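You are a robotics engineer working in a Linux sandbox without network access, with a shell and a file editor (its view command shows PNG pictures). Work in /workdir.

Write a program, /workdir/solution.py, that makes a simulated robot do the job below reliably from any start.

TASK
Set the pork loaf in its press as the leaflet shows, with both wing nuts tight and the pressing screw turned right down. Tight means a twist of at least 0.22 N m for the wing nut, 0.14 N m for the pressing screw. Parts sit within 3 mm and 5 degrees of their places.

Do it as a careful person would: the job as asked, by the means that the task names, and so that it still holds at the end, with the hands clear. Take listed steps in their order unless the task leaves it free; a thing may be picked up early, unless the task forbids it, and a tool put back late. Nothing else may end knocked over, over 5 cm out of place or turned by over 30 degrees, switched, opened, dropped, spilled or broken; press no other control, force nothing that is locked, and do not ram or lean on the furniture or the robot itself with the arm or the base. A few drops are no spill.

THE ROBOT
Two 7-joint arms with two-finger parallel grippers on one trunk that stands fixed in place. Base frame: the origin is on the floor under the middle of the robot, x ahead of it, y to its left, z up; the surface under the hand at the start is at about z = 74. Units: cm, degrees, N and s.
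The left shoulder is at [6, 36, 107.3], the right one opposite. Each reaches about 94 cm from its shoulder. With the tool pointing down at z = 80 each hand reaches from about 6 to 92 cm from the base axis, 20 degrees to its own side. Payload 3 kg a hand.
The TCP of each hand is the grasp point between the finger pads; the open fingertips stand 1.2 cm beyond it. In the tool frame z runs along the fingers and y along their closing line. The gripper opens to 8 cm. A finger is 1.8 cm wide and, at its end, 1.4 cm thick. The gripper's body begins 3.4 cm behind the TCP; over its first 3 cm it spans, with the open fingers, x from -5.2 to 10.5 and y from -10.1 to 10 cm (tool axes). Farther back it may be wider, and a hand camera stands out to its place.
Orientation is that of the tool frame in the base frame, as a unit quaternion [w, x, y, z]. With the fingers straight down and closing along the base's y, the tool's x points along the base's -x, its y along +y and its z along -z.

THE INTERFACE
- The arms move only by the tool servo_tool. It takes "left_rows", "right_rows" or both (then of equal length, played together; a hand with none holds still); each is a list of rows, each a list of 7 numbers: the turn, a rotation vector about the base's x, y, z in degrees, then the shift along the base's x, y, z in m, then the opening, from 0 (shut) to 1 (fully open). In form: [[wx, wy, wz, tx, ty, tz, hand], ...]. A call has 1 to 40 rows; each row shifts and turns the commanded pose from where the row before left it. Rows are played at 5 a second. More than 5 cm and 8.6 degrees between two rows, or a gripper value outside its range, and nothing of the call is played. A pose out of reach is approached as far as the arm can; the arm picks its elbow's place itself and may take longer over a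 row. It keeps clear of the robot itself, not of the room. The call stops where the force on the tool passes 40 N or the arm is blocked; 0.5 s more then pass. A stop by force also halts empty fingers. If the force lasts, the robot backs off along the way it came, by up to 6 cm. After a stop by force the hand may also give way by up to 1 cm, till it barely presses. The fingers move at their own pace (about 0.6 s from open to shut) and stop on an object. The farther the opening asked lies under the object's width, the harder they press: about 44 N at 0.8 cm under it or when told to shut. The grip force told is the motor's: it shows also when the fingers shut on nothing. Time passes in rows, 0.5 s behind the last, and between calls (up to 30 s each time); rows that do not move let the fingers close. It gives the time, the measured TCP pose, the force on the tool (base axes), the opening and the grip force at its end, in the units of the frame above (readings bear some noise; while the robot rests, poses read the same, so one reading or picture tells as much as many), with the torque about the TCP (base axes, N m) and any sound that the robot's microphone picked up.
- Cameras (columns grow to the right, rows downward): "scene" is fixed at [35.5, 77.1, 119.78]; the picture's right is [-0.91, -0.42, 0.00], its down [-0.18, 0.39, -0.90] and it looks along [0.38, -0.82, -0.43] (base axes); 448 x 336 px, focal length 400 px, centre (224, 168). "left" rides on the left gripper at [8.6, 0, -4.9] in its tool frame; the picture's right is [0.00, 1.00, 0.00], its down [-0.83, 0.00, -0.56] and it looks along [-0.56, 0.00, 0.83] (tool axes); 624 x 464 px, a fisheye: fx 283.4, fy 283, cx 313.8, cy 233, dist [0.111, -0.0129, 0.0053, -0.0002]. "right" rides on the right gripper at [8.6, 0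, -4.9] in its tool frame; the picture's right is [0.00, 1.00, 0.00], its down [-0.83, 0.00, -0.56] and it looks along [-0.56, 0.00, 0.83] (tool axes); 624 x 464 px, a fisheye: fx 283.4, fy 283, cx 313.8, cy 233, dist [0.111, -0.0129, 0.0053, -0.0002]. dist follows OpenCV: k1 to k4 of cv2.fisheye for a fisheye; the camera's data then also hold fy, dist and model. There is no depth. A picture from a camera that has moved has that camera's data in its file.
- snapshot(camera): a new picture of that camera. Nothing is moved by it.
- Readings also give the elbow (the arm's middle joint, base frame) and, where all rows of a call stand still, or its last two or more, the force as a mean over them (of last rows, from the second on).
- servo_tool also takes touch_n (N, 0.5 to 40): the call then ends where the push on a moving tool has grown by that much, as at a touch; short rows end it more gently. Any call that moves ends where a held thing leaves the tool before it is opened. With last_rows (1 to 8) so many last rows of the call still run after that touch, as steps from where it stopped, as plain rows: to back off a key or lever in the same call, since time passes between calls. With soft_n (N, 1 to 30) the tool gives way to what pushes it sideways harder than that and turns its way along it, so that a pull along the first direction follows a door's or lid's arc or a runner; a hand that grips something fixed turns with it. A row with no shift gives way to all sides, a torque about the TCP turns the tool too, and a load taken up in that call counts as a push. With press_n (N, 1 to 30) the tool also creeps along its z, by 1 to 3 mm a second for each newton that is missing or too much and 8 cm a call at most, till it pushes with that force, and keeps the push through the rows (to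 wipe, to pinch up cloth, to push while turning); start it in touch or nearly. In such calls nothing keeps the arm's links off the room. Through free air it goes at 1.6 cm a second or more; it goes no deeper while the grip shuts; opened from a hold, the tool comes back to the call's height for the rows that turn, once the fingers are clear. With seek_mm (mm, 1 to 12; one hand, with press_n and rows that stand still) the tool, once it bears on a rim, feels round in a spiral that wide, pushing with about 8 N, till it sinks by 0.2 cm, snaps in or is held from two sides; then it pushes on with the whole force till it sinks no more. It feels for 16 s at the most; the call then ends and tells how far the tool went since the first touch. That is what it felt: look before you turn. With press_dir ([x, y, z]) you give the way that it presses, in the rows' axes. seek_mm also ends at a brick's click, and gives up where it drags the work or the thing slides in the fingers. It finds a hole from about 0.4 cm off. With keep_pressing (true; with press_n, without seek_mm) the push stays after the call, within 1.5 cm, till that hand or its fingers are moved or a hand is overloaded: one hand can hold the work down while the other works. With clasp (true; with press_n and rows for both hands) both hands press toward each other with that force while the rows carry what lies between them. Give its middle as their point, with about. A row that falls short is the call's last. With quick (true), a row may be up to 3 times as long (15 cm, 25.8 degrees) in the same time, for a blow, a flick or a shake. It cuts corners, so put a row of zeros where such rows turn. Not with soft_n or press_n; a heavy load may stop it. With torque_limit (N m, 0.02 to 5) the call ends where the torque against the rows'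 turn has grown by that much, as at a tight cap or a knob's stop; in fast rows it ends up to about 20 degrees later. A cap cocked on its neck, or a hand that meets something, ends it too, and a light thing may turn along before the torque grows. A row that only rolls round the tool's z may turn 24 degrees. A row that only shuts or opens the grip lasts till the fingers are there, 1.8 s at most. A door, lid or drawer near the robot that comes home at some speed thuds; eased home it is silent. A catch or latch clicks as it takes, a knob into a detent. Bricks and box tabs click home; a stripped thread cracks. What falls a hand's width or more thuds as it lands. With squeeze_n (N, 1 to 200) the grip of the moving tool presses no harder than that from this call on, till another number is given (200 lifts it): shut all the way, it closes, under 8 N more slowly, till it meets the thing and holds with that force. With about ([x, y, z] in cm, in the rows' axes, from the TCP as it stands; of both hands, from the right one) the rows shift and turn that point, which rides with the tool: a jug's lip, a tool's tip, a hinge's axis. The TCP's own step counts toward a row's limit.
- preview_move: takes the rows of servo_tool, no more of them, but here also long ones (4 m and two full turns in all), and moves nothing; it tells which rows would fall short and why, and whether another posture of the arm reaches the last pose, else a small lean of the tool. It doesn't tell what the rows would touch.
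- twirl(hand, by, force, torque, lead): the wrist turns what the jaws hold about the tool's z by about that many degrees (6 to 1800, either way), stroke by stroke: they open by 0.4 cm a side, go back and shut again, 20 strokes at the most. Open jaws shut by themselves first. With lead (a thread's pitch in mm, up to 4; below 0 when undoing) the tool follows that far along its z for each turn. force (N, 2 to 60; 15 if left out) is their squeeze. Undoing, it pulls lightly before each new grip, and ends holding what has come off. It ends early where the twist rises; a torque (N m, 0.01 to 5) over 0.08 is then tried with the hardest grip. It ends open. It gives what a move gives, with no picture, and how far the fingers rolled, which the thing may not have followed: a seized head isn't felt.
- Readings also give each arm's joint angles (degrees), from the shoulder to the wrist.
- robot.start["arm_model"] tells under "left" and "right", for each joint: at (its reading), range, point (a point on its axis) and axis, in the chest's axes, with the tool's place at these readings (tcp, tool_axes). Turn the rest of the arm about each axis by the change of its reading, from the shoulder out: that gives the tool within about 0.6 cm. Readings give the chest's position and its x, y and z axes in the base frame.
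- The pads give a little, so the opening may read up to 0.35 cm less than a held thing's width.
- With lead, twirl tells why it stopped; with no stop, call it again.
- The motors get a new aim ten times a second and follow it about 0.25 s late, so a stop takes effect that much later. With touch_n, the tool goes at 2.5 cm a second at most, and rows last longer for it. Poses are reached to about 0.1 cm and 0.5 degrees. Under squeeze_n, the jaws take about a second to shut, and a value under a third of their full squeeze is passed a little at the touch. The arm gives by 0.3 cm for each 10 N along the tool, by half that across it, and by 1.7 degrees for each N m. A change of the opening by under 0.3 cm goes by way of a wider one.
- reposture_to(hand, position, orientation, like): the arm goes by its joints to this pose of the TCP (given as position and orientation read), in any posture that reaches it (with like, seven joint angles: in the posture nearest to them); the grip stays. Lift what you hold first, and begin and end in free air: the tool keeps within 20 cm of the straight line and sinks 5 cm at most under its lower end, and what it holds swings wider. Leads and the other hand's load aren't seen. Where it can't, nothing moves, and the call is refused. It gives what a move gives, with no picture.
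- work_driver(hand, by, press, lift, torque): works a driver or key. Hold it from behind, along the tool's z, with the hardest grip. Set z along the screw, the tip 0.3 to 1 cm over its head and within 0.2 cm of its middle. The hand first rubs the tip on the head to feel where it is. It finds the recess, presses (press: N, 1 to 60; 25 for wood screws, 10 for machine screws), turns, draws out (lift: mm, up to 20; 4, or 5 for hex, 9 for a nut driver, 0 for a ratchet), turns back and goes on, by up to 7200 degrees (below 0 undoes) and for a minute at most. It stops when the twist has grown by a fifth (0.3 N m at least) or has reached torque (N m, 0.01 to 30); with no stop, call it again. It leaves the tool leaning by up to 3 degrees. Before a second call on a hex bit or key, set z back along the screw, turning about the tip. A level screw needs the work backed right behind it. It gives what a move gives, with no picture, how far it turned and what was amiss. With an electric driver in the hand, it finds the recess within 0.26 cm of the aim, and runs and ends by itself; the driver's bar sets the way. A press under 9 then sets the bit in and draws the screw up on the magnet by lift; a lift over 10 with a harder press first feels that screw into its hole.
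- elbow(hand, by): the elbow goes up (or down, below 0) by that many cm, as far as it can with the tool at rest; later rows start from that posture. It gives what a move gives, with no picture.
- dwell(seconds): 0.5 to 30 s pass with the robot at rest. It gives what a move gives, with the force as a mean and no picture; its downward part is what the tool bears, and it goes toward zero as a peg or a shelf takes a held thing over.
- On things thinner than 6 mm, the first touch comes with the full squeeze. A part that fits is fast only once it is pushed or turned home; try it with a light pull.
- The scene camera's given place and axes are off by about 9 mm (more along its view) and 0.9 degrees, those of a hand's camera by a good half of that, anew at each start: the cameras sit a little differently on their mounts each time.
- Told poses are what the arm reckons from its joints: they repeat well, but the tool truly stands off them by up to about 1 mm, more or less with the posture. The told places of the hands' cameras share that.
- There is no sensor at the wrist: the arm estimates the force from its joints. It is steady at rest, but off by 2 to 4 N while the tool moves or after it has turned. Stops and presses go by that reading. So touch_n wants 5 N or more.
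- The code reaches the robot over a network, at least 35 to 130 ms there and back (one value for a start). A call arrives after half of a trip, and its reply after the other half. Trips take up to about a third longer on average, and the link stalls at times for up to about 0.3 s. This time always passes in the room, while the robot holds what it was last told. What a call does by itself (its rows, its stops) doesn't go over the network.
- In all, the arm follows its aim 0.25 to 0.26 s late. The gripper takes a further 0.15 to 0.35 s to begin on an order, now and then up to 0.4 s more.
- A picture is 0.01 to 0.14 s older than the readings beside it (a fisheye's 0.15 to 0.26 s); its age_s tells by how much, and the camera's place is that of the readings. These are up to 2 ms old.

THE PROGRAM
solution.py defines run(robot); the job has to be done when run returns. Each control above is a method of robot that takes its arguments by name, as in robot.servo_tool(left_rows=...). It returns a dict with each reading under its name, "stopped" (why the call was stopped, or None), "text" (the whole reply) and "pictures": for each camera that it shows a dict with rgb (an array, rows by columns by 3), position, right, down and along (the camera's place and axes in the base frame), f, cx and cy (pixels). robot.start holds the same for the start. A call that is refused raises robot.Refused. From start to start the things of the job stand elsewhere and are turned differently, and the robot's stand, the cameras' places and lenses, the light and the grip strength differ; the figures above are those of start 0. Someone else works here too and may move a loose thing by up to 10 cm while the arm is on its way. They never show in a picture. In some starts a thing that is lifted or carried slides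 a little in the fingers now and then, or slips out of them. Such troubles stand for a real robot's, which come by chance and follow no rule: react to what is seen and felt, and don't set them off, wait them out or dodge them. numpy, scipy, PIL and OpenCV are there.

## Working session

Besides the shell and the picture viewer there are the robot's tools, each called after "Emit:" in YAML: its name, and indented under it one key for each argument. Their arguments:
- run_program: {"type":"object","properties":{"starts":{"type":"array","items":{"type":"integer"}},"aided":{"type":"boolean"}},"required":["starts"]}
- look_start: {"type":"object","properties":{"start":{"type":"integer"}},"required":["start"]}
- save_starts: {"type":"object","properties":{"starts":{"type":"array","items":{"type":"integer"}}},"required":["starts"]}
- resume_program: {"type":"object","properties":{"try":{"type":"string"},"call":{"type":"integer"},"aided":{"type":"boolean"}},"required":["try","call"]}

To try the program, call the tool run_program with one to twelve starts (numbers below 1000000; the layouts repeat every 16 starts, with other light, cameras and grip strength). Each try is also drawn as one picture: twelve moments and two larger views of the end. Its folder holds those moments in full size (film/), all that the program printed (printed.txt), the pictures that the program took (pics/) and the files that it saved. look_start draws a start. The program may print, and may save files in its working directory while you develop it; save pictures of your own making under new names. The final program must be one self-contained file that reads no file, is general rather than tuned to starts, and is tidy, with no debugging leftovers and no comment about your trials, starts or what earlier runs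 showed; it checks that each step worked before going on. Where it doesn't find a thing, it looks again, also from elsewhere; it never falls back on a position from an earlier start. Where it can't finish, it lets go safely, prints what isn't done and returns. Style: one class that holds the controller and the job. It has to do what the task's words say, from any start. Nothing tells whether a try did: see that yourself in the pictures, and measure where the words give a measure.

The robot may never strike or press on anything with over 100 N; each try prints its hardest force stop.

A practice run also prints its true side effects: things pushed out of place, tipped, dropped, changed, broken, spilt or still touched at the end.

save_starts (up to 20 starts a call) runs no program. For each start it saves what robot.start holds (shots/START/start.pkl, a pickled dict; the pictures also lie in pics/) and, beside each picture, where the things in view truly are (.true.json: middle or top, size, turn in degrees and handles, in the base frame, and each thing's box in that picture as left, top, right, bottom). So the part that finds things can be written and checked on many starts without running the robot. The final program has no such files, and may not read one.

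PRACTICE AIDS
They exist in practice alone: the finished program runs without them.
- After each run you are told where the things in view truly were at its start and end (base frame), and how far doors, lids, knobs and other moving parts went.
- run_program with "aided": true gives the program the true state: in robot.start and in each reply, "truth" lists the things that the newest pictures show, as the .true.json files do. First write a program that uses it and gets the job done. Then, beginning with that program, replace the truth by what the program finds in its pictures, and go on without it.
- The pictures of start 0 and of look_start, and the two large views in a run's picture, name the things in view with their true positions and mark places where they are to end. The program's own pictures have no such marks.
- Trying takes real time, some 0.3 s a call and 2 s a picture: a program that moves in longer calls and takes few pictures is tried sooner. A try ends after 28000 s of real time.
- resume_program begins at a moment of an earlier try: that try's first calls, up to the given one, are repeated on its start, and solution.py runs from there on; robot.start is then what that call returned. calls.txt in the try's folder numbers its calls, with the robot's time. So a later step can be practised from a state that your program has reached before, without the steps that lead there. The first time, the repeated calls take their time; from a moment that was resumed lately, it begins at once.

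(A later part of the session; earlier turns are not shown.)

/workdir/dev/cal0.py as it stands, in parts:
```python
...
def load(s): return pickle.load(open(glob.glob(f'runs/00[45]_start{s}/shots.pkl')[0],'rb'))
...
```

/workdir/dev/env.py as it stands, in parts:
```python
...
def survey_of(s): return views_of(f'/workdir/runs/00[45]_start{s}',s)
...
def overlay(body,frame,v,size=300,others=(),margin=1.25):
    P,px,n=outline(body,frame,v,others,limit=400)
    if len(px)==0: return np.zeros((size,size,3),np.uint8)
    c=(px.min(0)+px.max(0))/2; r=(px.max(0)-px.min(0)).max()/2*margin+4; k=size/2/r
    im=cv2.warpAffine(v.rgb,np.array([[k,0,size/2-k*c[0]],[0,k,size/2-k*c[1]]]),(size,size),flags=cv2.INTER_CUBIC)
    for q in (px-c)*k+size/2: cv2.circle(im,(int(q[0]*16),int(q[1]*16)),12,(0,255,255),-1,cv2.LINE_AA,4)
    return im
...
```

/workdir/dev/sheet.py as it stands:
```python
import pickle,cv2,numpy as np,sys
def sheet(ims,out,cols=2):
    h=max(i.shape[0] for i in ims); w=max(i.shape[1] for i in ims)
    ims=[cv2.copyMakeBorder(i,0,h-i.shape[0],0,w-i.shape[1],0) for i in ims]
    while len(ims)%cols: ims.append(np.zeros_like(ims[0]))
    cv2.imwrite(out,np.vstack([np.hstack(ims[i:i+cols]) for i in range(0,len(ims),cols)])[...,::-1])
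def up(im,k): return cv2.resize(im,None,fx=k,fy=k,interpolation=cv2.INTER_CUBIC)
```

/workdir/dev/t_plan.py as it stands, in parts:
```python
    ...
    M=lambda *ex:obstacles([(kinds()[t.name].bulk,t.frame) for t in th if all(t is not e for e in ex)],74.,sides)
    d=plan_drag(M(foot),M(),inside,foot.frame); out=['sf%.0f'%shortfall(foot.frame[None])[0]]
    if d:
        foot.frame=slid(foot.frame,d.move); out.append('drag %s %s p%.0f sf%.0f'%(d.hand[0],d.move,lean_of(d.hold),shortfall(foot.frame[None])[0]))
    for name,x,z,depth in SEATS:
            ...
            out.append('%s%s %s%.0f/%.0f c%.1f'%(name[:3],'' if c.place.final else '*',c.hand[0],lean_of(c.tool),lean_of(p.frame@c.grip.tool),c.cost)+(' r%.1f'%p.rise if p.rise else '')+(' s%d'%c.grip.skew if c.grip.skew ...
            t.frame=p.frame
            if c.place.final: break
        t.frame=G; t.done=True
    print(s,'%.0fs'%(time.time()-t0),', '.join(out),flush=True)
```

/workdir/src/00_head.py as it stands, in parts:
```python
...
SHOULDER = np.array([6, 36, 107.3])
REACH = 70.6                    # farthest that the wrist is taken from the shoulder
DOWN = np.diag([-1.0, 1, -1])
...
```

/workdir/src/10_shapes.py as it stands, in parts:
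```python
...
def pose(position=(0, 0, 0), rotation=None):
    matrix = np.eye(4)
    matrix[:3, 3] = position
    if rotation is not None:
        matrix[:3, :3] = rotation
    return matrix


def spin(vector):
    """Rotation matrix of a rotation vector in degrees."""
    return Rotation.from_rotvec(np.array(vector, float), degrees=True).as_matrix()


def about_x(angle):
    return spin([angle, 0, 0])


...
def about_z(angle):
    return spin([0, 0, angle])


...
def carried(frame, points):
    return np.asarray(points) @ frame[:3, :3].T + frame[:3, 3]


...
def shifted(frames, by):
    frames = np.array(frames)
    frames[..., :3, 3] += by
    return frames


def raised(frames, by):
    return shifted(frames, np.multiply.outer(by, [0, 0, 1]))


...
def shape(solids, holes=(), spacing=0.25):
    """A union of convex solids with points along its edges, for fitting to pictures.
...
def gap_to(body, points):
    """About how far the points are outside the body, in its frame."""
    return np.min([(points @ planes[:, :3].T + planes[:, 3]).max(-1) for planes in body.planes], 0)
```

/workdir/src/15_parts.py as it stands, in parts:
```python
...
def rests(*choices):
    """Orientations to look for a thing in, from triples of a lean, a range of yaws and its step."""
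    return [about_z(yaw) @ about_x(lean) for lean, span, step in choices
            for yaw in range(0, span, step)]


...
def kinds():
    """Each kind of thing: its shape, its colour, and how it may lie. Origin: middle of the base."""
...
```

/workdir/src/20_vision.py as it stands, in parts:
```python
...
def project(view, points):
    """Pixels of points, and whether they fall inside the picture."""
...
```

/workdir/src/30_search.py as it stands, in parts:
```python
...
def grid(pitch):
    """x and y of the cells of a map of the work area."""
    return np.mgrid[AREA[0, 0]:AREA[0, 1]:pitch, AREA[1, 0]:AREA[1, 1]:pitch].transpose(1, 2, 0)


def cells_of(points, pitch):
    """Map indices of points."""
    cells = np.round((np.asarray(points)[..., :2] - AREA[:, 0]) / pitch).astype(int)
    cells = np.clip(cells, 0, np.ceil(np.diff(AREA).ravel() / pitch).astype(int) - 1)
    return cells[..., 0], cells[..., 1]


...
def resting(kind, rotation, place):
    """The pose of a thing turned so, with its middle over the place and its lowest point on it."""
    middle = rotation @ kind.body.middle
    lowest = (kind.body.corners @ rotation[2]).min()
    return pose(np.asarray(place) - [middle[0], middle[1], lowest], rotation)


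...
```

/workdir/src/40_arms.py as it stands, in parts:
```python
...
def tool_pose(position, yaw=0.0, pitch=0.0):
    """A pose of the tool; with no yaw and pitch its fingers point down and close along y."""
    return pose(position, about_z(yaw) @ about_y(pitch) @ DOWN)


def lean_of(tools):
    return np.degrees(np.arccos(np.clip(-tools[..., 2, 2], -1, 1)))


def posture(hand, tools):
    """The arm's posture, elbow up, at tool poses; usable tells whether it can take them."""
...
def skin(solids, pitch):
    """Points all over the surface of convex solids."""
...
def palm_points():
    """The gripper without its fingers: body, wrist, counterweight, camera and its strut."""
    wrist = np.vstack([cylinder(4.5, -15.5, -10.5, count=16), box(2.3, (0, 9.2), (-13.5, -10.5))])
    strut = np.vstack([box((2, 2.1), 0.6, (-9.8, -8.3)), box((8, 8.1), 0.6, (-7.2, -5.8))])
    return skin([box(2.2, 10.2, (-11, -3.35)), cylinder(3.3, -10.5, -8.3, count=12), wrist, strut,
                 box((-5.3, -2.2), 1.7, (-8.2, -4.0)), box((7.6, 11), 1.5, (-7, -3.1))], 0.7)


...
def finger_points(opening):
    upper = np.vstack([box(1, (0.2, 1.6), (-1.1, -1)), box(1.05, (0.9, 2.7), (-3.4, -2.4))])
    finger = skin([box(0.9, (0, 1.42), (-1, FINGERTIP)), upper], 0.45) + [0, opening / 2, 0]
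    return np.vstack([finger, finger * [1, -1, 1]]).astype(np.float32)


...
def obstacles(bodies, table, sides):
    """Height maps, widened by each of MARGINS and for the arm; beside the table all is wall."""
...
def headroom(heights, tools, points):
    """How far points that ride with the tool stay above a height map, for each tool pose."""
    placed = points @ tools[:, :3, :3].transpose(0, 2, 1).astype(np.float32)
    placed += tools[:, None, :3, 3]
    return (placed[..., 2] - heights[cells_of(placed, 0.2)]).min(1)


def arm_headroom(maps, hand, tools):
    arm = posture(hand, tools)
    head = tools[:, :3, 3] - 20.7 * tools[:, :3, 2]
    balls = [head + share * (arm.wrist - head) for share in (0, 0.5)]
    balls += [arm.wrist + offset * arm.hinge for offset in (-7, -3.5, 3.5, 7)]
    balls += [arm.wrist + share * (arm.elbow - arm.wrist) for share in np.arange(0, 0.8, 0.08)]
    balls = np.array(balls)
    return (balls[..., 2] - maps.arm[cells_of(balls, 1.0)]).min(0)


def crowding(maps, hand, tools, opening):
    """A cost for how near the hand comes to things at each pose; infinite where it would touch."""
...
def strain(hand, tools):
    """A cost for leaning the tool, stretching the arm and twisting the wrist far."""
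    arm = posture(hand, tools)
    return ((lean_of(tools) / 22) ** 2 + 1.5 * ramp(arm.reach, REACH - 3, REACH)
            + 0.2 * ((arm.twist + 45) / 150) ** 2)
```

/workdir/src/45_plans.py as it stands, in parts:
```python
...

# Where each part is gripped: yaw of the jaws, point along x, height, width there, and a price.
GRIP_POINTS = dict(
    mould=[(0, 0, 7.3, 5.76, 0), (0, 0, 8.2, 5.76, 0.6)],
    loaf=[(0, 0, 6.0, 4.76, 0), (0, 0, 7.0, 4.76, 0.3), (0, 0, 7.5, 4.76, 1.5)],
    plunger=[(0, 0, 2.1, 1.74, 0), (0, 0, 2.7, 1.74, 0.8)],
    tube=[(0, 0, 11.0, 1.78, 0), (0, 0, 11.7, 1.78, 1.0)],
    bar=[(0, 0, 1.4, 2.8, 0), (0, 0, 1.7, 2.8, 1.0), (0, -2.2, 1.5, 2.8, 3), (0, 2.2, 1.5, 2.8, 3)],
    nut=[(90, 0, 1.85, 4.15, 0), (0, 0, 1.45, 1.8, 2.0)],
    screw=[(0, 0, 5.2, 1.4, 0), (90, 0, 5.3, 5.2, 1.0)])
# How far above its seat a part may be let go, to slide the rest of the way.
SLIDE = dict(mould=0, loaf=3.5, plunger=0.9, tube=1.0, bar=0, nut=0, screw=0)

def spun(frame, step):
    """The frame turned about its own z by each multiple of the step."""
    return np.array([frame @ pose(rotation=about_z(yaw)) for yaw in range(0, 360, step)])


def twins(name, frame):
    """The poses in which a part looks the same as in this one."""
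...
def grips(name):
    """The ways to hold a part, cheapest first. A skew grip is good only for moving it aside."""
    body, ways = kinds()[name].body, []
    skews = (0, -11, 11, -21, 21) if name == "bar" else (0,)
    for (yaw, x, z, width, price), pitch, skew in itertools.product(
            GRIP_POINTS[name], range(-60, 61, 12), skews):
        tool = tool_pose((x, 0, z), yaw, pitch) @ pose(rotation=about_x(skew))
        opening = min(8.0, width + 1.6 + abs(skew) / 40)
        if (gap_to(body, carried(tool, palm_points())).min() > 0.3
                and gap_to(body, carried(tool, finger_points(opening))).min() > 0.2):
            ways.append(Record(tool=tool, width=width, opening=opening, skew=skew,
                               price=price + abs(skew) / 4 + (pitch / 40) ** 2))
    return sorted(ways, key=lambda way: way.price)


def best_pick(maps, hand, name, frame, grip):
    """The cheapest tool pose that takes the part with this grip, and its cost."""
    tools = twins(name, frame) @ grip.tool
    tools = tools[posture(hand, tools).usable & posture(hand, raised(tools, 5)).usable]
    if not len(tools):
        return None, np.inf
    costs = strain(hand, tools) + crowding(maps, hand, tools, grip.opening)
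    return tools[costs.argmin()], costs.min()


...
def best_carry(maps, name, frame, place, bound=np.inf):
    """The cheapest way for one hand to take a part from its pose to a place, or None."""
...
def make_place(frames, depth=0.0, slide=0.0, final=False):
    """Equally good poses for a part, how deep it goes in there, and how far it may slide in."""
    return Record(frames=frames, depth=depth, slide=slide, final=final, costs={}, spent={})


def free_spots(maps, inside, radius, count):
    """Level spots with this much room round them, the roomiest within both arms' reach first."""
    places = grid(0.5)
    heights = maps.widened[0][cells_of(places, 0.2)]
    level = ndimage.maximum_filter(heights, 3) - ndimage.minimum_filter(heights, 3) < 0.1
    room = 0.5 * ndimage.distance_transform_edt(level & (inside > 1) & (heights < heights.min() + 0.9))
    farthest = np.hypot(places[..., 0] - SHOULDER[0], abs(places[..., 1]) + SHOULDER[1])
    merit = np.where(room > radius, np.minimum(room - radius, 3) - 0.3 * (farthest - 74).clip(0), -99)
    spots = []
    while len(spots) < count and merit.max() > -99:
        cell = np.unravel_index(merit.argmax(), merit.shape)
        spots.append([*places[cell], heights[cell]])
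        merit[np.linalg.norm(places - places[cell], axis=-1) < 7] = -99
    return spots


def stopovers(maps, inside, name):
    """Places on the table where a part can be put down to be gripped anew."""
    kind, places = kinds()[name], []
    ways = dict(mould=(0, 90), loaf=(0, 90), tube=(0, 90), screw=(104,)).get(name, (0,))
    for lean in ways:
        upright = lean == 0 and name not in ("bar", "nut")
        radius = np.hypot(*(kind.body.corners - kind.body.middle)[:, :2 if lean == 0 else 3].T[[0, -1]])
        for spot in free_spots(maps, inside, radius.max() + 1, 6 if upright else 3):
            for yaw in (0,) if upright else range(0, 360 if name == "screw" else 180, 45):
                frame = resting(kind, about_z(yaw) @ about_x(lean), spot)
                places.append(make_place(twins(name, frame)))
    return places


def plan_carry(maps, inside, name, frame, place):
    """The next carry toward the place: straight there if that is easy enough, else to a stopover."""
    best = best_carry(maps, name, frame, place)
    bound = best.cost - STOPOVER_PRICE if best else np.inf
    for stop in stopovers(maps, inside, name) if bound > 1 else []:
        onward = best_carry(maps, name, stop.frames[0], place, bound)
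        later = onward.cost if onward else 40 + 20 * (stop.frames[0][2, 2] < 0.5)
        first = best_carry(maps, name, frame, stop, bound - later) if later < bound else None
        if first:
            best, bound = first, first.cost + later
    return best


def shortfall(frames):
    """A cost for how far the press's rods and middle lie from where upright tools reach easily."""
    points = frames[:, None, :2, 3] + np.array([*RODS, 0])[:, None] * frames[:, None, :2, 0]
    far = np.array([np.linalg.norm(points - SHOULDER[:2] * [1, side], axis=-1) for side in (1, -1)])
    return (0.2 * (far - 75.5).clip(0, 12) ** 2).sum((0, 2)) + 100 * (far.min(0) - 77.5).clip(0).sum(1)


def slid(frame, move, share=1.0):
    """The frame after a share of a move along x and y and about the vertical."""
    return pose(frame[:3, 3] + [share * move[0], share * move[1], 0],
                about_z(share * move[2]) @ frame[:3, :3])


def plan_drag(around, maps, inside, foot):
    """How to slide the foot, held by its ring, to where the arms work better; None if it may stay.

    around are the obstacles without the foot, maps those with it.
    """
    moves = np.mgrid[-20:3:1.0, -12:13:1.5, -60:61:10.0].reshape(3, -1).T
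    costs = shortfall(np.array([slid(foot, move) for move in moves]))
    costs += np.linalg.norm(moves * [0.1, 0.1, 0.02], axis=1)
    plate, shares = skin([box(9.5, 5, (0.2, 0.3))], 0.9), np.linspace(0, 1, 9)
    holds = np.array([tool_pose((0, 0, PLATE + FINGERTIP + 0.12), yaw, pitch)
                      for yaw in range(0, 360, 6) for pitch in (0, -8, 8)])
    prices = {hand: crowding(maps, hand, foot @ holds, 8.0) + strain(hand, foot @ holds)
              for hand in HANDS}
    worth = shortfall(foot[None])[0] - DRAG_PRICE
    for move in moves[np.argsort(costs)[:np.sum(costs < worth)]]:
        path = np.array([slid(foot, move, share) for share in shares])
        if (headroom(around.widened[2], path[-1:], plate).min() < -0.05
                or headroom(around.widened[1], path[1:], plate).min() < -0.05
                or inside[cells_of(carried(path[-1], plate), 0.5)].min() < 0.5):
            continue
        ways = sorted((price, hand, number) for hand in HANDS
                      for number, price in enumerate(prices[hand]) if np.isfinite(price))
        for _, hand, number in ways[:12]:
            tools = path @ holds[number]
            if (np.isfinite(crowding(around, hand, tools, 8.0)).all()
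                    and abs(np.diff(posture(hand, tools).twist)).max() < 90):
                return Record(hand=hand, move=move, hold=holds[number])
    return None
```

```bash
cd /workdir && cat > dev/t_why.py <<'E'
import sys; sys.path.insert(0,'/workdir/dev')
from env import *
def world(s):
    th,inside=pickle.load(open(f'/workdir/dev/found{s}.pkl','rb')); th=[Record(name=n,frame=f,done=False) for n,f in th]
    b=min([t for t in th if t.name=='board'],key=lambda t:t.frame[1,3]); F=b.frame if b.frame[1,0]<0 else b.frame@pose(rotation=about_z(180)); th.append(Record(name='rack',frame=F))
    ys=grid(.5)[inside>0][:,1]; sides=(ys.min()-1,ys.max()+1)
    return th,inside,lambda *ex:obstacles([(kinds()[t.name].bulk,t.frame) for t in th if all(t is not e for e in ex)],74.,sides)
if __name__=='__main__':
  ims=[]
  for s,name,xy in [(0,'screw',(63,-13)),(1,'nut',(63,-47)),(4,'bar',(58,-29)),(4,'nut',(67,-25)),(6,'bar',(61,-40)),(7,'plunger',(87,-6)),(11,'nut',(56,-24)),(14,'loaf',(90,37)),(14,'bar',(71,-27)),(10,'nut',(61,-43))]:
    th,inside,M=world(s); t=min([t for t in th if t.name==name],key=lambda t:np.linalg.norm(t.frame[:2,3]-xy)); m=M(t)
    res=[]
    for g in grips(name):
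        for h in HANDS:
            T=twins(name,t.frame)@g.tool; T=T[posture(h,T).usable]
            for k in range(len(T)):
                Tk=T[k:k+1]; a=arm_headroom(m,h,Tk)[0]; f=headroom(m.widened[0],Tk,finger_points(round(g.opening,1)))[0]; p=headroom(m.widened[1],Tk,palm_points())[0]
                res.append((round(float(min(a-.3,f-.08,p-.25)),2),h[0],round(float(lean_of(Tk[0]))),round(float(a),1),round(float(f),2),round(float(p),2),g.width,g.skew))
    print(s,name,t.frame[:3,3],len(res),sorted(res)[::-1][:4])
    V=survey_of(s); c=carried(t.frame,kinds()[name].body.middle); v=min([v for v in V if project(v,c)[1] and project(v,c)[0][1]<300],key=lambda v:np.linalg.norm(v.eye-c))
    ims.append(overlay(kinds()[name].body,t.frame,v,300,margin=3.5 if name!='bar' else 1.5))
  sheet(ims,'v/a.png',5)
E
python3 dev/t_why.py
```

```text
0 screw [ 62.17 -16.01  76.54] 4 [(-13.99, 'l', 48, -7.4, -1.17, -13.74, 5.2, 0), (-13.99, 'l', 48, -7.4, -1.17, -13.74, 5.2, 0), (-14.75, 'l', 60, -9.9, -1.31, -14.5, 5.2, 0), (-14.75, 'l', 60, -9.9, -1.31, -14.5, 5.2, 0)]
1 nut [ 62.68 -47.52  73.86] 27 [(-0.07, 'r', 2, 15.7, 0.01, 1.33, 1.8, 0), (-0.07, 'r', 2, 15.7, 0.01, 1.33, 1.8, 0), (-0.22, 'r', 13, 14.8, -0.14, 1.19, 1.8, 0), (-0.22, 'r', 13, 14.8, -0.14, 0.64, 1.8, 0)]
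4 bar [ 58.29 -29.18  74.68] 79 [(0.07, 'r', 13, 14.7, 0.15, 3.4, 2.8, 21), (0.07, 'r', 13, 14.7, 0.15, 2.82, 2.8, -21), (0.06, 'r', 13, 14.6, 0.14, 3.42, 2.8, -21), (0.06, 'l', 13, 13.9, 0.14, 2.76, 2.8, 21)]
4 nut [ 67.46 -25.05  74.75] 26 [(0.51, 'r', 1, 14.7, 0.59, 3.41, 4.15, 0), (0.51, 'r', 1, 14.7, 0.59, 3.41, 4.15, 0), (0.37, 'r', 11, 13.9, 0.45, 2.95, 4.15, 0), (0.37, 'r', 11, 13.9, 0.45, 2.95, 4.15, 0)]
6 bar [ 60.75 -39.7   73.95] 152 [(-0.34, 'r', 12, 14.9, -0.26, 2.84, 2.8, 11), (-0.34, 'r', 12, 14.9, -0.26, 2.84, 2.8, -11), (-0.55, 'r', 12, 14.8, -0.47, 2.64, 2.8, 11), (-0.55, 'r', 12, 14.8, -0.47, 2.64, 2.8, -11)]
7 plunger [86.65 -6.41 73.87] 24 [(-5.69, 'r', 35, -5.4, 1.06, -1.24, 1.74, 0), (-5.74, 'r', 35, -5.4, 1.09, 2.82, 1.74, 0), (-5.74, 'r', 35, -5.4, 1.09, -2.11, 1.74, 0), (-6.28, 'r', 35, -6.0, 0.46, -1.84, 1.74, 0)]
11 nut [ 56.13 -23.67  73.95] 40 [(-0.14, 'r', 25, 13.5, -0.06, 1.46, 1.8, 0), (-0.27, 'l', 1, 10.6, -0.19, 3.75, 4.15, 0), (-0.31, 'r', 1, 16.4, -0.19, -0.06, 4.15, 0), (-0.31, 'l', 1, 10.6, -0.19, -0.06, 4.15, 0)]
14 loaf [86.08 36.69 76.44] 38 [(-1.58, 'l', 32, 1.5, 0.08, -1.33, 4.76, 0), (-1.84, 'l', 32, 1.7, 0.08, -1.59, 4.76, 0), (-2.12, 'l', 36, 3.4, -0.62, -1.87, 4.76, 0), (-3.02, 'l', 32, 2.2, 0.08, -2.77, 4.76, 0)]
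14 bar [ 71.64 -27.4   75.32] 103 [(0.63, 'r', 1, 15.3, 0.71, 4.39, 2.8, 21), (0.63, 'r', 1, 15.3, 0.71, 4.39, 2.8, -21), (0.51, 'r', 11, 15.5, 0.59, 4.47, 2.8, 21), (0.51, 'r', 11, 15.5, 0.59, 2.59, 2.8, -21)]
10 nut [ 60.37 -43.11  74.85] 25 [(0.19, 'r', 1, 13.6, 0.27, 2.3, 1.8, 0), (0.04, 'r', 11, 13.7, 0.12, 2.43, 1.8, 0), (0.04, 'r', 11, 13.7, 0.12, 1.01, 1.8, 0), (0.03, 'r', 13, 15.0, 0.11, 1.81, 1.8, 0)]
```

View /workdir/v/a.png

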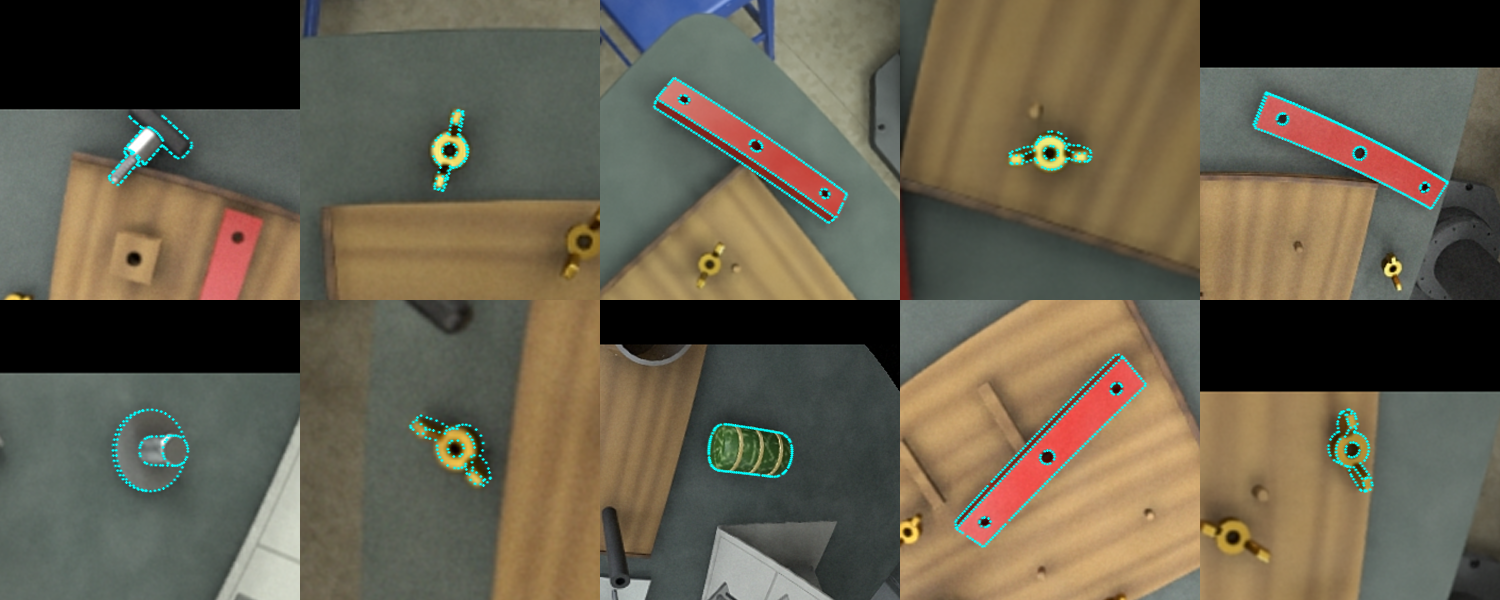

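```bash
cd /workdir && python3 - <<'E'
import sys; sys.path.insert(0,'dev')
from env import *
a=[cv2.imread(f)[...,::-1] for f in ['runs/006_start3/film/03_28s.png','runs/006_start3/film/07_74s.png','runs/004_start7/film/'+sorted(__import__('os').listdir('runs/004_start7/film'))[9],'shots/7/pics/000_scene.png']]
sheet(a,'v/a.png',2)
E
```

```text
(no output)
```

View /workdir/v/a.png

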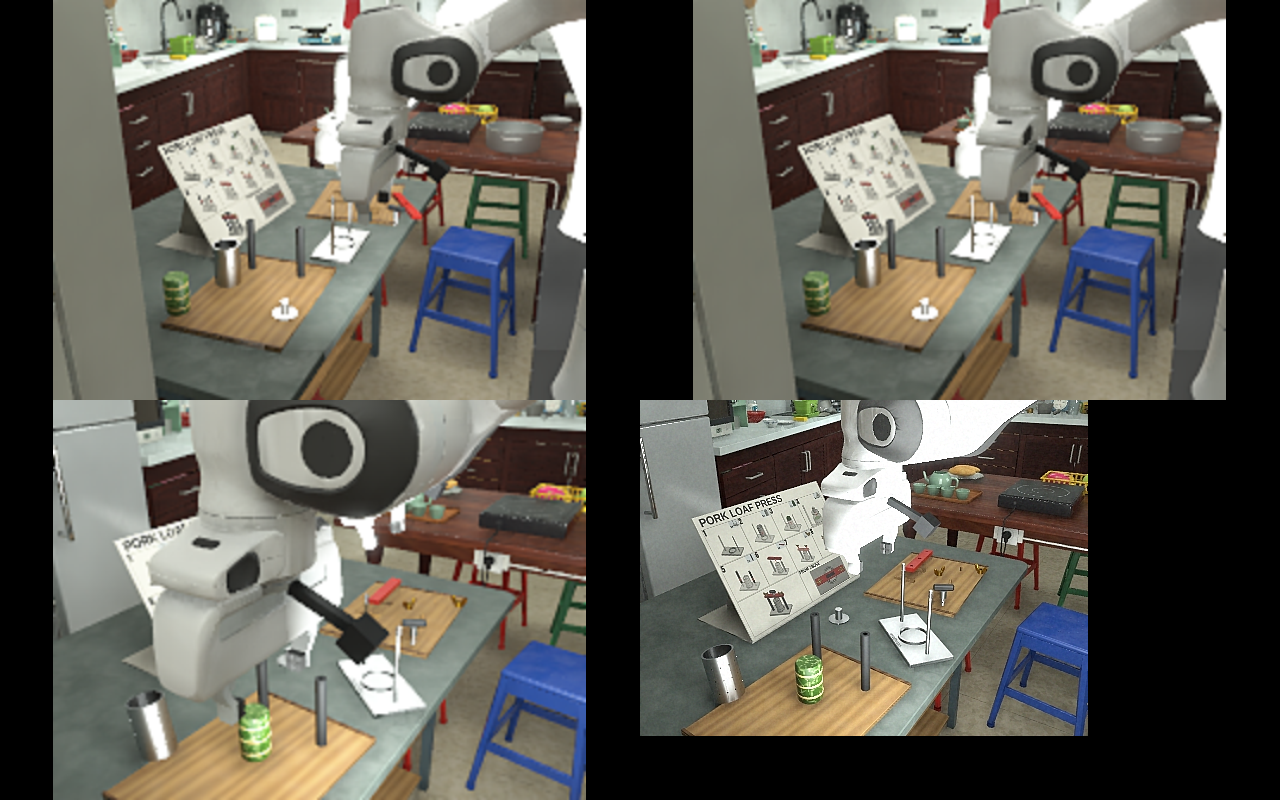

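```bash
cd /workdir && python3 - <<'E'
s=open('src/40_arms.py').read()
s=s.replace("for offset in (-7, -3.5, 3.5, 7)]","for offset in (3.5, 7)]")
open('src/40_arms.py','w').write(s)
s=open('src/45_plans.py').read()
a=s.index('# Where each part'); b=s.index('# How far above')
s=s[:a]+'''# Where each part is gripped: yaw of the jaws, point along x, height, width there, and a price.
GRIP_POINTS = dict(
    mould=[(0, 0, 7.3, 5.76, 0), (0, 0, 8.2, 5.76, 0.6), (0, 0, 5.5, 5.76, 1)],
    loaf=[(0, 0, 6.0, 4.76, 0), (0, 0, 7.0, 4.76, 0.3), (0, 0, 7.4, 4.76, 2), (0, 0, 4.5, 4.76, 0)],
    plunger=[(0, 0, 2.1, 1.74, 0), (0, 0, 2.7, 1.74, 0.8)],
    tube=[(0, 0, 11.0, 1.78, 0), (0, 0, 11.7, 1.78, 1), (0, 0, 8.0, 1.78, 1)],
    bar=[(0, x, z, 2.8, 0.9 * abs(x) + 3 * (z - 1.4)) for x in (0, -2, 2, -4, 4) for z in (1.4, 1.75)],
    nut=[(90, 0, 1.85, 4.15, 0), (90, 0, 2.4, 4.15, 1), (0, 0, 1.4, 1.8, 2), (0, 0, 1.75, 1.8, 3)],
    screw=[(0, 0, 5.2, 1.4, 0), (90, 0, 5.3, 5.2, 1), (0, 0, 3.3, 1.8, 2)])
'''+s[b:]
s=s.replace('''    for (yaw, x, z, width, price), pitch, skew in itertools.product(
            GRIP_POINTS[name], range(-60, 61, 12), skews):
        tool = tool_pose((x, 0, z), yaw, pitch) @ pose(rotation=about_x(skew))
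        opening = min(8.0, width + 1.6 + abs(skew) / 40)
''','''    pitches = range(-30, 31, 10) if name == "bar" else range(-130, 131, 10)
    for (yaw, x, z, width, price), pitch, skew in itertools.product(GRIP_POINTS[name], pitches, skews):
        tool = tool_pose((x, 0, z), yaw, pitch) @ pose(rotation=about_x(skew))
        opening = min(8.0, width + 1.3 + abs(skew) / 50)
''').replace("price=price + abs(skew) / 4 + (pitch / 40) ** 2","price=price + abs(skew) / 4 + min(1, abs(pitch) / 50)")
s=s.replace("if (gap_to(body, carried(tool, palm_points())).min() > 0.3\n                and gap_to(body, carried(tool, finger_points(opening))).min() > 0.2):","if (gap_to(body, carried(tool, finger_points(round(opening, 1)))).min() > 0.2\n                and gap_to(body, carried(tool, near_palm)).min() > 0.3):")
s=s.replace('''    skews = (0, -11''','''    near_palm = palm_points()[palm_points()[:, 2] > -6.5]
    skews = (0, -11''')
open('src/45_plans.py','w').write(s)
s=open('src/00_head.py').read()
s=s.replace('REACH = 70.6 ','REACH = 71.1 ')
open('src/00_head.py','w').write(s)
E
cat > /tmp/a.py <<'E'
import sys; sys.path.insert(0,'dev')
from t_why import *
t0=time.time(); print({n:len(grips(n)) for n in GRIP_POINTS},time.time()-t0)
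T=tool_pose((60,-36,90)); print(posture('right',T).hinge, posture('left',tool_pose((60,36,90))).hinge)
for s,name,xy in [(4,'nut',(67,-25)),(4,'bar',(58,-29))]:
    th,inside,M=world(s); t=min([t for t in th if t.name==name],key=lambda t:np.linalg.norm(t.frame[:2,3]-xy)); m=M(t)
    st=stopovers(m,inside,name); print(len(st))
    for p in st[::4]:
        c=best_carry(m,name,t.frame,p); print(p.frames[0][:3,3],c and c.cost,min(p.costs.values()))
E
python3 /tmp/a.py
```

```text
{'mould': 28, 'loaf': 69, 'plunger': 42, 'tube': 54, 'bar': 295, 'nut': 108, 'screw': 69} 0.5025806427001953
[0. 1. 0.] [0. 1. 0.]
12
[56.5  1.5 74. ] 0.025395966123263503 0.0006277035172059861
[ 56. -13.  74.] 1.0284444585006933 2.9770958247826546e-06
[56. -6. 74.] 0.02651951710108781 0.00021954064804123268
12
[ 98.5 -16.5  74. ] None inf
[ 98.5 -23.5  74. ] None inf
[105.5 -16.5  74. ] None inf
```

```bash
cd /workdir && python3 - <<'E'
s=open('src/45_plans.py').read()
a=s.index('def free_spots'); b=s.index('def plan_carry')
s=s[:a]+'''def stopovers(maps, inside, name):
    """Roomy level places, best within both arms' reach, where a part can be gripped anew."""
    kind, places, found = kinds()[name], grid(0.5), []
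    heights = maps.widened[0][cells_of(places, 0.2)]
    level = ndimage.maximum_filter(heights, 3) - ndimage.minimum_filter(heights, 3) < 0.1
    level &= (inside > 0.5) & (heights < heights.min() + BOARD + 0.3)
    room = np.pad(0.5 * ndimage.distance_transform_edt(level), 30)
    farthest = np.hypot(places[..., 0] - SHOULDER[0], abs(places[..., 1]) + SHOULDER[1])
    for rotation, count in STOPOVERS[name]:
        cover = carried(resting(kind, rotation, (0, 0, 0)), kind.body.points)[:, :2]
        margin = np.min([room[x:x + len(level), y:y + level.shape[1]]
                         for x, y in np.unique((cover * 2).round().astype(int) + 30, axis=0)], 0)
        merit = np.where(margin > 0.9, np.minimum(margin, 4) - 0.3 * (farthest - 74).clip(0), -99)
        for _ in range(count):
            cell = np.unravel_index(merit.argmax(), merit.shape)
            if merit[cell] > -99:
                frame = resting(kind, rotation, [*places[cell], heights[cell]])
                found.append(make_place(twins(name, frame)))
                merit[np.linalg.norm(places - places[cell], axis=-1) < 8] = -99
    return found


'''+s[b:]
s=s.replace('''

def spun(''','''# How each part can be put down on the way, with the number of spots to try for that.
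UPRIGHT = [(np.eye(3), 6)]
LYING = [(rotation, 2) for rotation in rests((90, 180, 45))]
FLAT = [(rotation, 3) for rotation in rests((0, 180, 45))]
STOPOVERS = dict(mould=UPRIGHT + LYING, loaf=UPRIGHT + LYING, tube=UPRIGHT + LYING, plunger=UPRIGHT,
                 bar=FLAT, nut=FLAT, screw=[(rotation, 2) for rotation in rests((97, 360, 45))])


def spun(''')
a=s.index('def plan_drag')
s=s[:a]+'''def pick_cost(maps, name, frame):
    """What the cheapest way to pick a part up costs."""
    best = 50.0
    for grip, hand in itertools.product(grips(name), HANDS):
        if grip.price < best:
            best = min(best, grip.price + best_pick(maps, hand, name, frame, grip)[1])
    return best


def plan_drag(maps_for, inside, foot, parts):
    """How to slide the foot, held by its ring, to where the arms work better; None if it may stay.

    maps_for(thing, frame) gives the obstacles without that thing and with the foot in that pose.
    """
    def burden(frame):
        return sum(pick_cost(maps_for(part, frame), part.name, part.frame) for part in near)

    near = [part for part in parts if abs(part.frame[1, 3] - foot.frame[1, 3]) < 22]
    around, maps, start = maps_for(foot, foot.frame), maps_for(None, foot.frame), foot.frame
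    moves = np.mgrid[-20:5:1.0, -12:13:1.0, -80:81:10.0].reshape(3, -1).T
    costs = shortfall(slid(start, moves)) + np.linalg.norm(moves * [0.1, 0.1, 0.02], axis=1)
    plate = skin([box(9.5, 5, (0.2, 0.3))], 0.9)
    holds = np.array([tool_pose((0, 0, PLATE + FINGERTIP + 0.12), yaw, pitch)
                      for yaw in range(0, 360, 6) for pitch in (0, -8, 8)])
    prices = [(price, hand, number) for hand in HANDS for number, price in enumerate(
        crowding(maps, hand, start @ holds, 8.0) + strain(hand, start @ holds)) if price < np.inf]
    best, bound, tried = None, shortfall(start[None])[0] + burden(start) - DRAG_PRICE, []
    for cost, move in zip(np.sort(costs), moves[np.argsort(costs)]):
        if cost > bound or len(tried) == 25:
            break
        path = slid(start, np.outer(np.linspace(0, 1, 9), move))
        if (any(np.linalg.norm((move - other) * [1, 1, 0.1]) < 2.5 for other in tried)
                or inside[cells_of(carried(path[-1], plate), 0.5)].min() < 0.5
                or headroom(around.widened[2], path[-1:], plate).min() < -0.05
                or headroom(around.widened[1], path[1:], plate).min() < -0.05):
            continue
        tried.append(move)
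        for price, hand, number in sorted(prices)[:12]:
            tools = path @ holds[number]
            if (np.isfinite(crowding(around, hand, tools, 8.0)).all()
                    and abs(np.diff(posture(hand, tools).twist)).max() < 90):
                total = cost + burden(path[-1])
                if total < bound:
                    best, bound = Record(hand=hand, move=move, hold=holds[number], price=price), total
                break
    return best
'''
s=s.replace('''def slid(frame, move, share=1.0):
    """The frame after a share of a move along x and y and about the vertical."""
    return pose(frame[:3, 3] + [share * move[0], share * move[1], 0],
                about_z(share * move[2]) @ frame[:3, :3])
''','''def slid(frame, moves):
    """The frame after each of these moves along x and y and about the vertical."""
    frames = shifted([frame] * len(moves), moves * [1, 1, 0])
    frames[:, :3, :3] = spin(moves * [0, 0, 1]) @ frame[:3, :3]
    return frames
''')
open('src/45_plans.py','w').write(s)
s=open('dev/t_plan.py').read()
s=s.replace("d=plan_drag(M(foot),M(),inside,foot.frame)","d=plan_drag(lambda ex,F:obstacles([(kinds()[t.name].bulk,F if t is foot else t.frame) for t in th if t is not ex],74.,sides),inside,foot,[t for t in th if t.name in SLIDE])").replace("slid(foot.frame,d.move)","slid(foot.frame,d.move[None])[0]").replace("'drag %s %s p%.0f sf%.0f'%(d.hand[0],d.move,","'drag %s %s c%.1f p%.0f sf%.0f'%(d.hand[0],d.move,d.price,")
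s=s.replace("            t.frame=p.frame\n","            t.frame=p.frame\n            if c.place.final and c.cost<3: out.pop()\n")
open('dev/t_plan.py','w').write(s)
E
export OMP_NUM_THREADS=1 OPENBLAS_NUM_THREADS=1; (timeout 550 python3 dev/t_plan.py 0 1 2 3 4 5 6 7 > /tmp/o1 2>&1 &  timeout 550 python3 dev/t_plan.py 8 9 10 11 12 13 14 15 > /tmp/o2 2>&1; wait; cat /tmp/o1 /tmp/o2)
```

```text
0 10s sf0, screw NONE
1 2s sf480, drag r [-8.  0. 10.] c0.9 p0 sf0, tub l10/10 c3.3 r0.3
2 1s sf5, tub l10/10 c3.3 r1.0
3 1s sf0
4 13s sf40, drag l [ -7.  -1. -50.] c0.9 p0 sf1, bar NONE, nut r9/10 c5.2
5 2s sf337, drag r [-7. -1.  0.] c0.9 p0 sf0
6 12s sf635, drag l [-13.   0.  30.] c3.4 p0 sf0, bar NONE
7 8s sf8, drag l [-1.  7. 40.] c0.9 p0 sf0, mou* l19/30 c3.6, plu r29/30 c7.4 r0.8
8 3s sf36, drag l [-5. -5.  0.] c2.1 p0 sf3, bar l5/0 c4.0, nut r1/0 c3.8
9 2s sf14, drag r [-4.  1.  0.] c0.9 p0 sf2
10 3s sf443, drag l [-9. -2. 20.] c0.9 p0 sf0, nut r19/20 c4.6
11 6s sf95, drag r [-8.  3.  0.] c0.9 p0 sf0, plu l13/30 c6.0 r0.2
12 2s sf10, drag l [-6.  3.  0.] c0.9 p0 sf0
13 2s sf506, drag l [ -7.  -2. -70.] c0.9 p0 sf0
14 20s sf201, drag l [-10.  -1.  40.] c1.1 p0 sf0, loa* l10/14 c3.0, loa l40/50 c17.9 r3.2, bar NONE
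15 1s sf5, bar r19/20 c3.5
```

```bash
cd /workdir && cat > /tmp/a.py <<'E'
import sys; sys.path.insert(0,'dev')
from t_why import *
for s,name,xy in [(0,'screw',(63,-13)),(6,'bar',(61,-40)),(4,'bar',(58,-29)),(14,'bar',(71,-27))]:
    th,inside,M=world(s); t=min([t for t in th if t.name==name],key=lambda t:np.linalg.norm(t.frame[:2,3]-xy)); m=M(t)
    res=[]
    for g in grips(name):
        for h in HANDS:
            T=twins(name,t.frame)@g.tool; T=T[posture(h,T).usable]
            for k in range(len(T)):
                Tk=T[k:k+1]; a=arm_headroom(m,h,Tk)[0]; f=headroom(m.widened[0],Tk,finger_points(round(g.opening,1)))[0]; p=headroom(m.widened[1],Tk,palm_points())[0]
                res.append((round(float(min(a-.3,f-.08,p-.25)),2),h[0],round(float(lean_of(Tk[0]))),round(float(a),1),round(float(f),2),round(float(p),2),g.width,g.skew,g.tool[:3,3].round(1).tolist(),round(float(lean_of(g.tool)))))
    print(s,name,t.frame[:3,3],len(res),sum(r[0]>0 for r in res)); [print('   ',r) for r in sorted(res)[::-1][:12:2]]
    st=stopovers(m,inside,name); print(len(st),[(p.frames[0][:3,3].round().tolist(),(lambda c:c and round(c.cost,1))(best_carry(m,name,t.frame,p))) for p in st[::2]])
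E
python3 /tmp/a.py
```

```text
0 screw [ 62.17 -16.01  76.54] 25 0
    (-1.11, 'r', 22, 3.5, -1.03, 0.56, 5.2, 0, [0.0, 0.0, 5.3], 130)
    (-1.2, 'r', 12, 2.0, -1.12, 0.85, 5.2, 0, [0.0, 0.0, 5.3], 120)
    (-1.37, 'r', 4, 1.2, -1.29, 1.51, 5.2, 0, [0.0, 0.0, 5.3], 110)
    (-1.37, 'l', 4, 0.2, -1.29, 1.51, 5.2, 0, [0.0, 0.0, 5.3], 110)
    (-12.05, 'r', 9, 0.6, -1.55, -11.8, 5.2, 0, [0.0, 0.0, 5.3], 100)
    (-12.05, 'l', 9, -0.4, -1.55, -11.8, 5.2, 0, [0.0, 0.0, 5.3], 100)
16 [([56.0, 10.0, 75.0], None), ([54.0, 10.0, 75.0], None), ([54.0, 7.0, 75.0], None), ([54.0, 3.0, 75.0], None), ([56.0, 4.0, 75.0], None), ([59.0, 4.0, 75.0], None), ([60.0, 6.0, 75.0], None), ([59.0, 9.0, 75.0], None)]
6 bar [ 60.75 -39.7   73.95] 413 0
    (-0.25, 'r', 12, 15.9, -0.17, 2.89, 2.8, 11, [0.0, 0.0, 1.8], 11)
    (-0.26, 'r', 12, 16.0, -0.18, 2.89, 2.8, 11, [2.0, 0.0, 1.8], 11)
    (-0.27, 'r', 12, 16.0, -0.19, 2.88, 2.8, 11, [4.0, 0.0, 1.8], 11)
    (-0.31, 'r', 30, 13.6, -0.23, 2.45, 2.8, 0, [-4.0, 0.0, 1.8], 30)
    (-0.38, 'r', 15, 15.7, -0.3, 2.5, 2.8, 11, [2.0, 0.0, 1.8], 15)
    (-0.39, 'r', 15, 15.7, -0.31, 2.49, 2.8, 11, [4.0, 0.0, 1.8], 15)
12 [([63.0, 6.0, 74.0], None), ([68.0, -21.0, 75.0], None), ([72.0, -14.0, 75.0], None), ([56.0, 8.0, 74.0], None), ([54.0, -8.0, 74.0], None), ([67.0, -28.0, 75.0], None)]
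4 bar [ 58.29 -29.18  74.68] 218 20
    (0.48, 'l', 8, 16.3, 0.56, 3.71, 2.8, 21, [-4.0, 0.0, 1.8], 21)
    (0.34, 'l', 12, 14.7, 0.42, 3.33, 2.8, 21, [-2.0, 0.0, 1.8], 23)
    (0.21, 'r', 20, 14.7, 0.29, 3.16, 2.8, -21, [-2.0, 0.0, 1.8], 29)
    (0.2, 'r', 20, 15.7, 0.28, 3.01, 2.8, 21, [-4.0, 0.0, 1.8], 29)
    (0.2, 'l', 20, 12.2, 0.28, 1.57, 2.8, 21, [-2.0, 0.0, 1.8], 29)
    (0.19, 'l', 20, 12.2, 0.27, 1.57, 2.8, 21, [-4.0, 0.0, 1.8], 29)
12 [([74.0, 8.0, 74.0], None), ([64.0, -36.0, 74.0], None), ([82.0, 12.0, 74.0], None), ([56.0, -10.0, 74.0], None), ([55.0, 18.0, 74.0], None), ([74.0, -22.0, 75.0], None)]
14 bar [ 71.64 -27.4   75.32] 263 133
    (0.89, 'r', 1, 15.4, 0.97, 4.7, 2.8, 21, [-4.0, 0.0, 1.8], 21)
    (0.87, 'r', 1, 15.5, 0.95, 4.63, 2.8, 21, [2.0, 0.0, 1.8], 21)
    (0.86, 'r', 1, 15.4, 0.94, 4.65, 2.8, 21, [4.0, 0.0, 1.8], 21)
    (0.79, 'r', 10, 15.9, 0.87, 4.22, 2.8, -21, [4.0, 0.0, 1.8], 23)
    (0.78, 'r', 9, 15.9, 0.86, 3.41, 2.8, -21, [4.0, 0.0, 1.8], 23)
    (0.76, 'r', 10, 14.4, 0.84, 3.47, 2.8, 21, [2.0, 0.0, 1.8], 23)
12 [([62.0, 4.0, 74.0], None), ([70.0, 34.0, 75.0], None), ([61.0, 3.0, 74.0], None), ([57.0, 10.0, 74.0], None), ([55.0, -4.0, 74.0], None), ([67.0, -28.0, 75.0], None)]
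```

```bash
cd /workdir && python3 - <<'E'
s=open('src/45_plans.py').read()
a=s.index('# Where each part'); b=s.index('# How far above')
s=s[:a]+'''# Where each part is gripped: yaw of the jaws, x and height of the point, width there, how much
# higher the hand may stay to keep off what is below, and a price.
GRIP_POINTS = dict(
    mould=[(0, 0, 7.3, 5.76, 0, 0), (0, 0, 8.2, 5.76, 0, 0.6), (0, 0, 5.5, 5.76, 0, 1)],
    loaf=[(0, 0, z, 4.76, 0, price) for z, price in ((4.5, 0), (6, 0), (7, 0.3), (7.4, 2))],
    plunger=[(0, 0, 2.1, 1.74, 0.6, 0), (0, 0, 2.7, 1.74, 0, 0.8)],
    tube=[(0, 0, z, 1.78, 0.8, price) for z, price in ((11, 0), (11.7, 1), (8, 1))],
    bar=[(0, x, 1.4, 2.8, 0.4, 0.9 * abs(x)) for x in (0, -2, 2, -4, 4, -6, 6)],
    nut=[(90, 0, 1.85, 4.15, 0.7, 0), (0, 0, 1.4, 1.8, 0.45, 2)],
    screw=[(0, 0, 5.2, 1.4, 0.3, 0), (90, 0, 5.3, 5.2, 0.85, 1), (0, 0, 3.3, 1.8, 0.8, 2)])
'''+s[b:]
s=s.replace('''    for (yaw, x, z, width, price), pitch, skew in itertools.product(GRIP_POINTS[name], pitches, skews):
        tool = tool_pose((x, 0, z), yaw, pitch) @ pose(rotation=about_x(skew))
        opening = min(8.0, width + 1.3 + abs(skew) / 50)
        if (gap_to(body, carried(tool, finger_points(round(opening, 1)))).min() > 0.2''','''    for (yaw, x, z, width, spare, price), pitch, skew, play in itertools.product(
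            GRIP_POINTS[name], pitches, skews, (1.5, 0.8)):
        tool = tool_pose((x, 0, z), yaw, pitch) @ pose(rotation=about_x(skew))
        opening = round(width + play + abs(skew) / 50, 1)
        if (gap_to(body, carried(tool, finger_points(opening))).min() > 0.2''')
s=s.replace('''            ways.append(Record(tool=tool, width=width, opening=opening, skew=skew,
                               price=price + abs(skew) / 4 + min(1, abs(pitch) / 50)))''','''            price += abs(skew) / 4 + min(1, abs(pitch) / 50) + 2 * (1.5 - play)
            ways.append(Record(tool=tool, width=width, opening=opening, skew=skew, spare=spare,
                               price=price))''')
s=s.replace('''    costs = strain(hand, tools) + crowding(maps, hand, tools, grip.opening)
    return''','''    rise = (0.2 - headroom(maps.widened[1], tools, finger_points(grip.opening))).clip(0, grip.spare)
    tools = raised(tools, rise)
    costs = strain(hand, tools) + 3 * rise + crowding(maps, hand, tools, grip.opening)
    return''')
s=s.replace("found.append(make_place(twins(name, frame)))","found.append(make_place(twins(name, frame), slide=1.0))")
open('src/45_plans.py','w').write(s)
E
export OMP_NUM_THREADS=1 OPENBLAS_NUM_THREADS=1; (timeout 550 python3 dev/t_plan.py 0 1 2 3 4 5 6 7 > /tmp/o1 2>&1 &  timeout 550 python3 dev/t_plan.py 8 9 10 11 12 13 14 15 > /tmp/o2 2>&1; wait; cat /tmp/o1 /tmp/o2)
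```

```text
0 12s sf0, drag r [0. 3. 0.] c0.9 p0 sf0, scr* l4/13 c8.7 r0.8, scr l47/50 c14.4
1 3s sf480, drag r [-8.  0. 10.] c0.9 p0 sf0, tub l10/10 c3.3 r0.3
2 2s sf5, tub l10/10 c3.3 r1.0
3 1s sf0
4 13s sf40, drag l [ -7.  -1. -50.] c0.9 p0 sf1, bar* l18/11 c10.7 r0.6 s11, nut r9/10 c5.2
5 2s sf337, drag r [-7. -1.  0.] c0.9 p0 sf0
6 4s sf635, drag l [-13.   0.  30.] c3.4 p0 sf0, bar r1/0 c5.7
7 12s sf8, drag l [-1.  7. 40.] c0.9 p0 sf0, mou* l19/30 c3.6, plu r29/30 c7.4 r0.8
8 3s sf36, drag l [-5. -5.  0.] c2.1 p0 sf3, bar l5/0 c4.0, nut r10/10 c3.5
9 2s sf14, drag r [-4.  1.  0.] c0.9 p0 sf2
10 2s sf443, drag l [-9. -2. 20.] c0.9 p0 sf0, nut r29/30 c5.9
11 8s sf95, drag r [-8.  3.  0.] c0.9 p0 sf0, plu l13/30 c6.0 r0.2
12 2s sf10, drag l [-6.  3.  0.] c0.9 p0 sf0
13 2s sf506, drag l [ -7.  -2. -70.] c0.9 p0 sf0
14 25s sf201, drag l [-10.  -1.  40.] c1.1 p0 sf0, loa* l10/14 c3.0, loa l40/50 c17.9 r3.2, bar* r9/11 c4.0 r0.6 s-11
15 1s sf5, bar r19/20 c3.5
```

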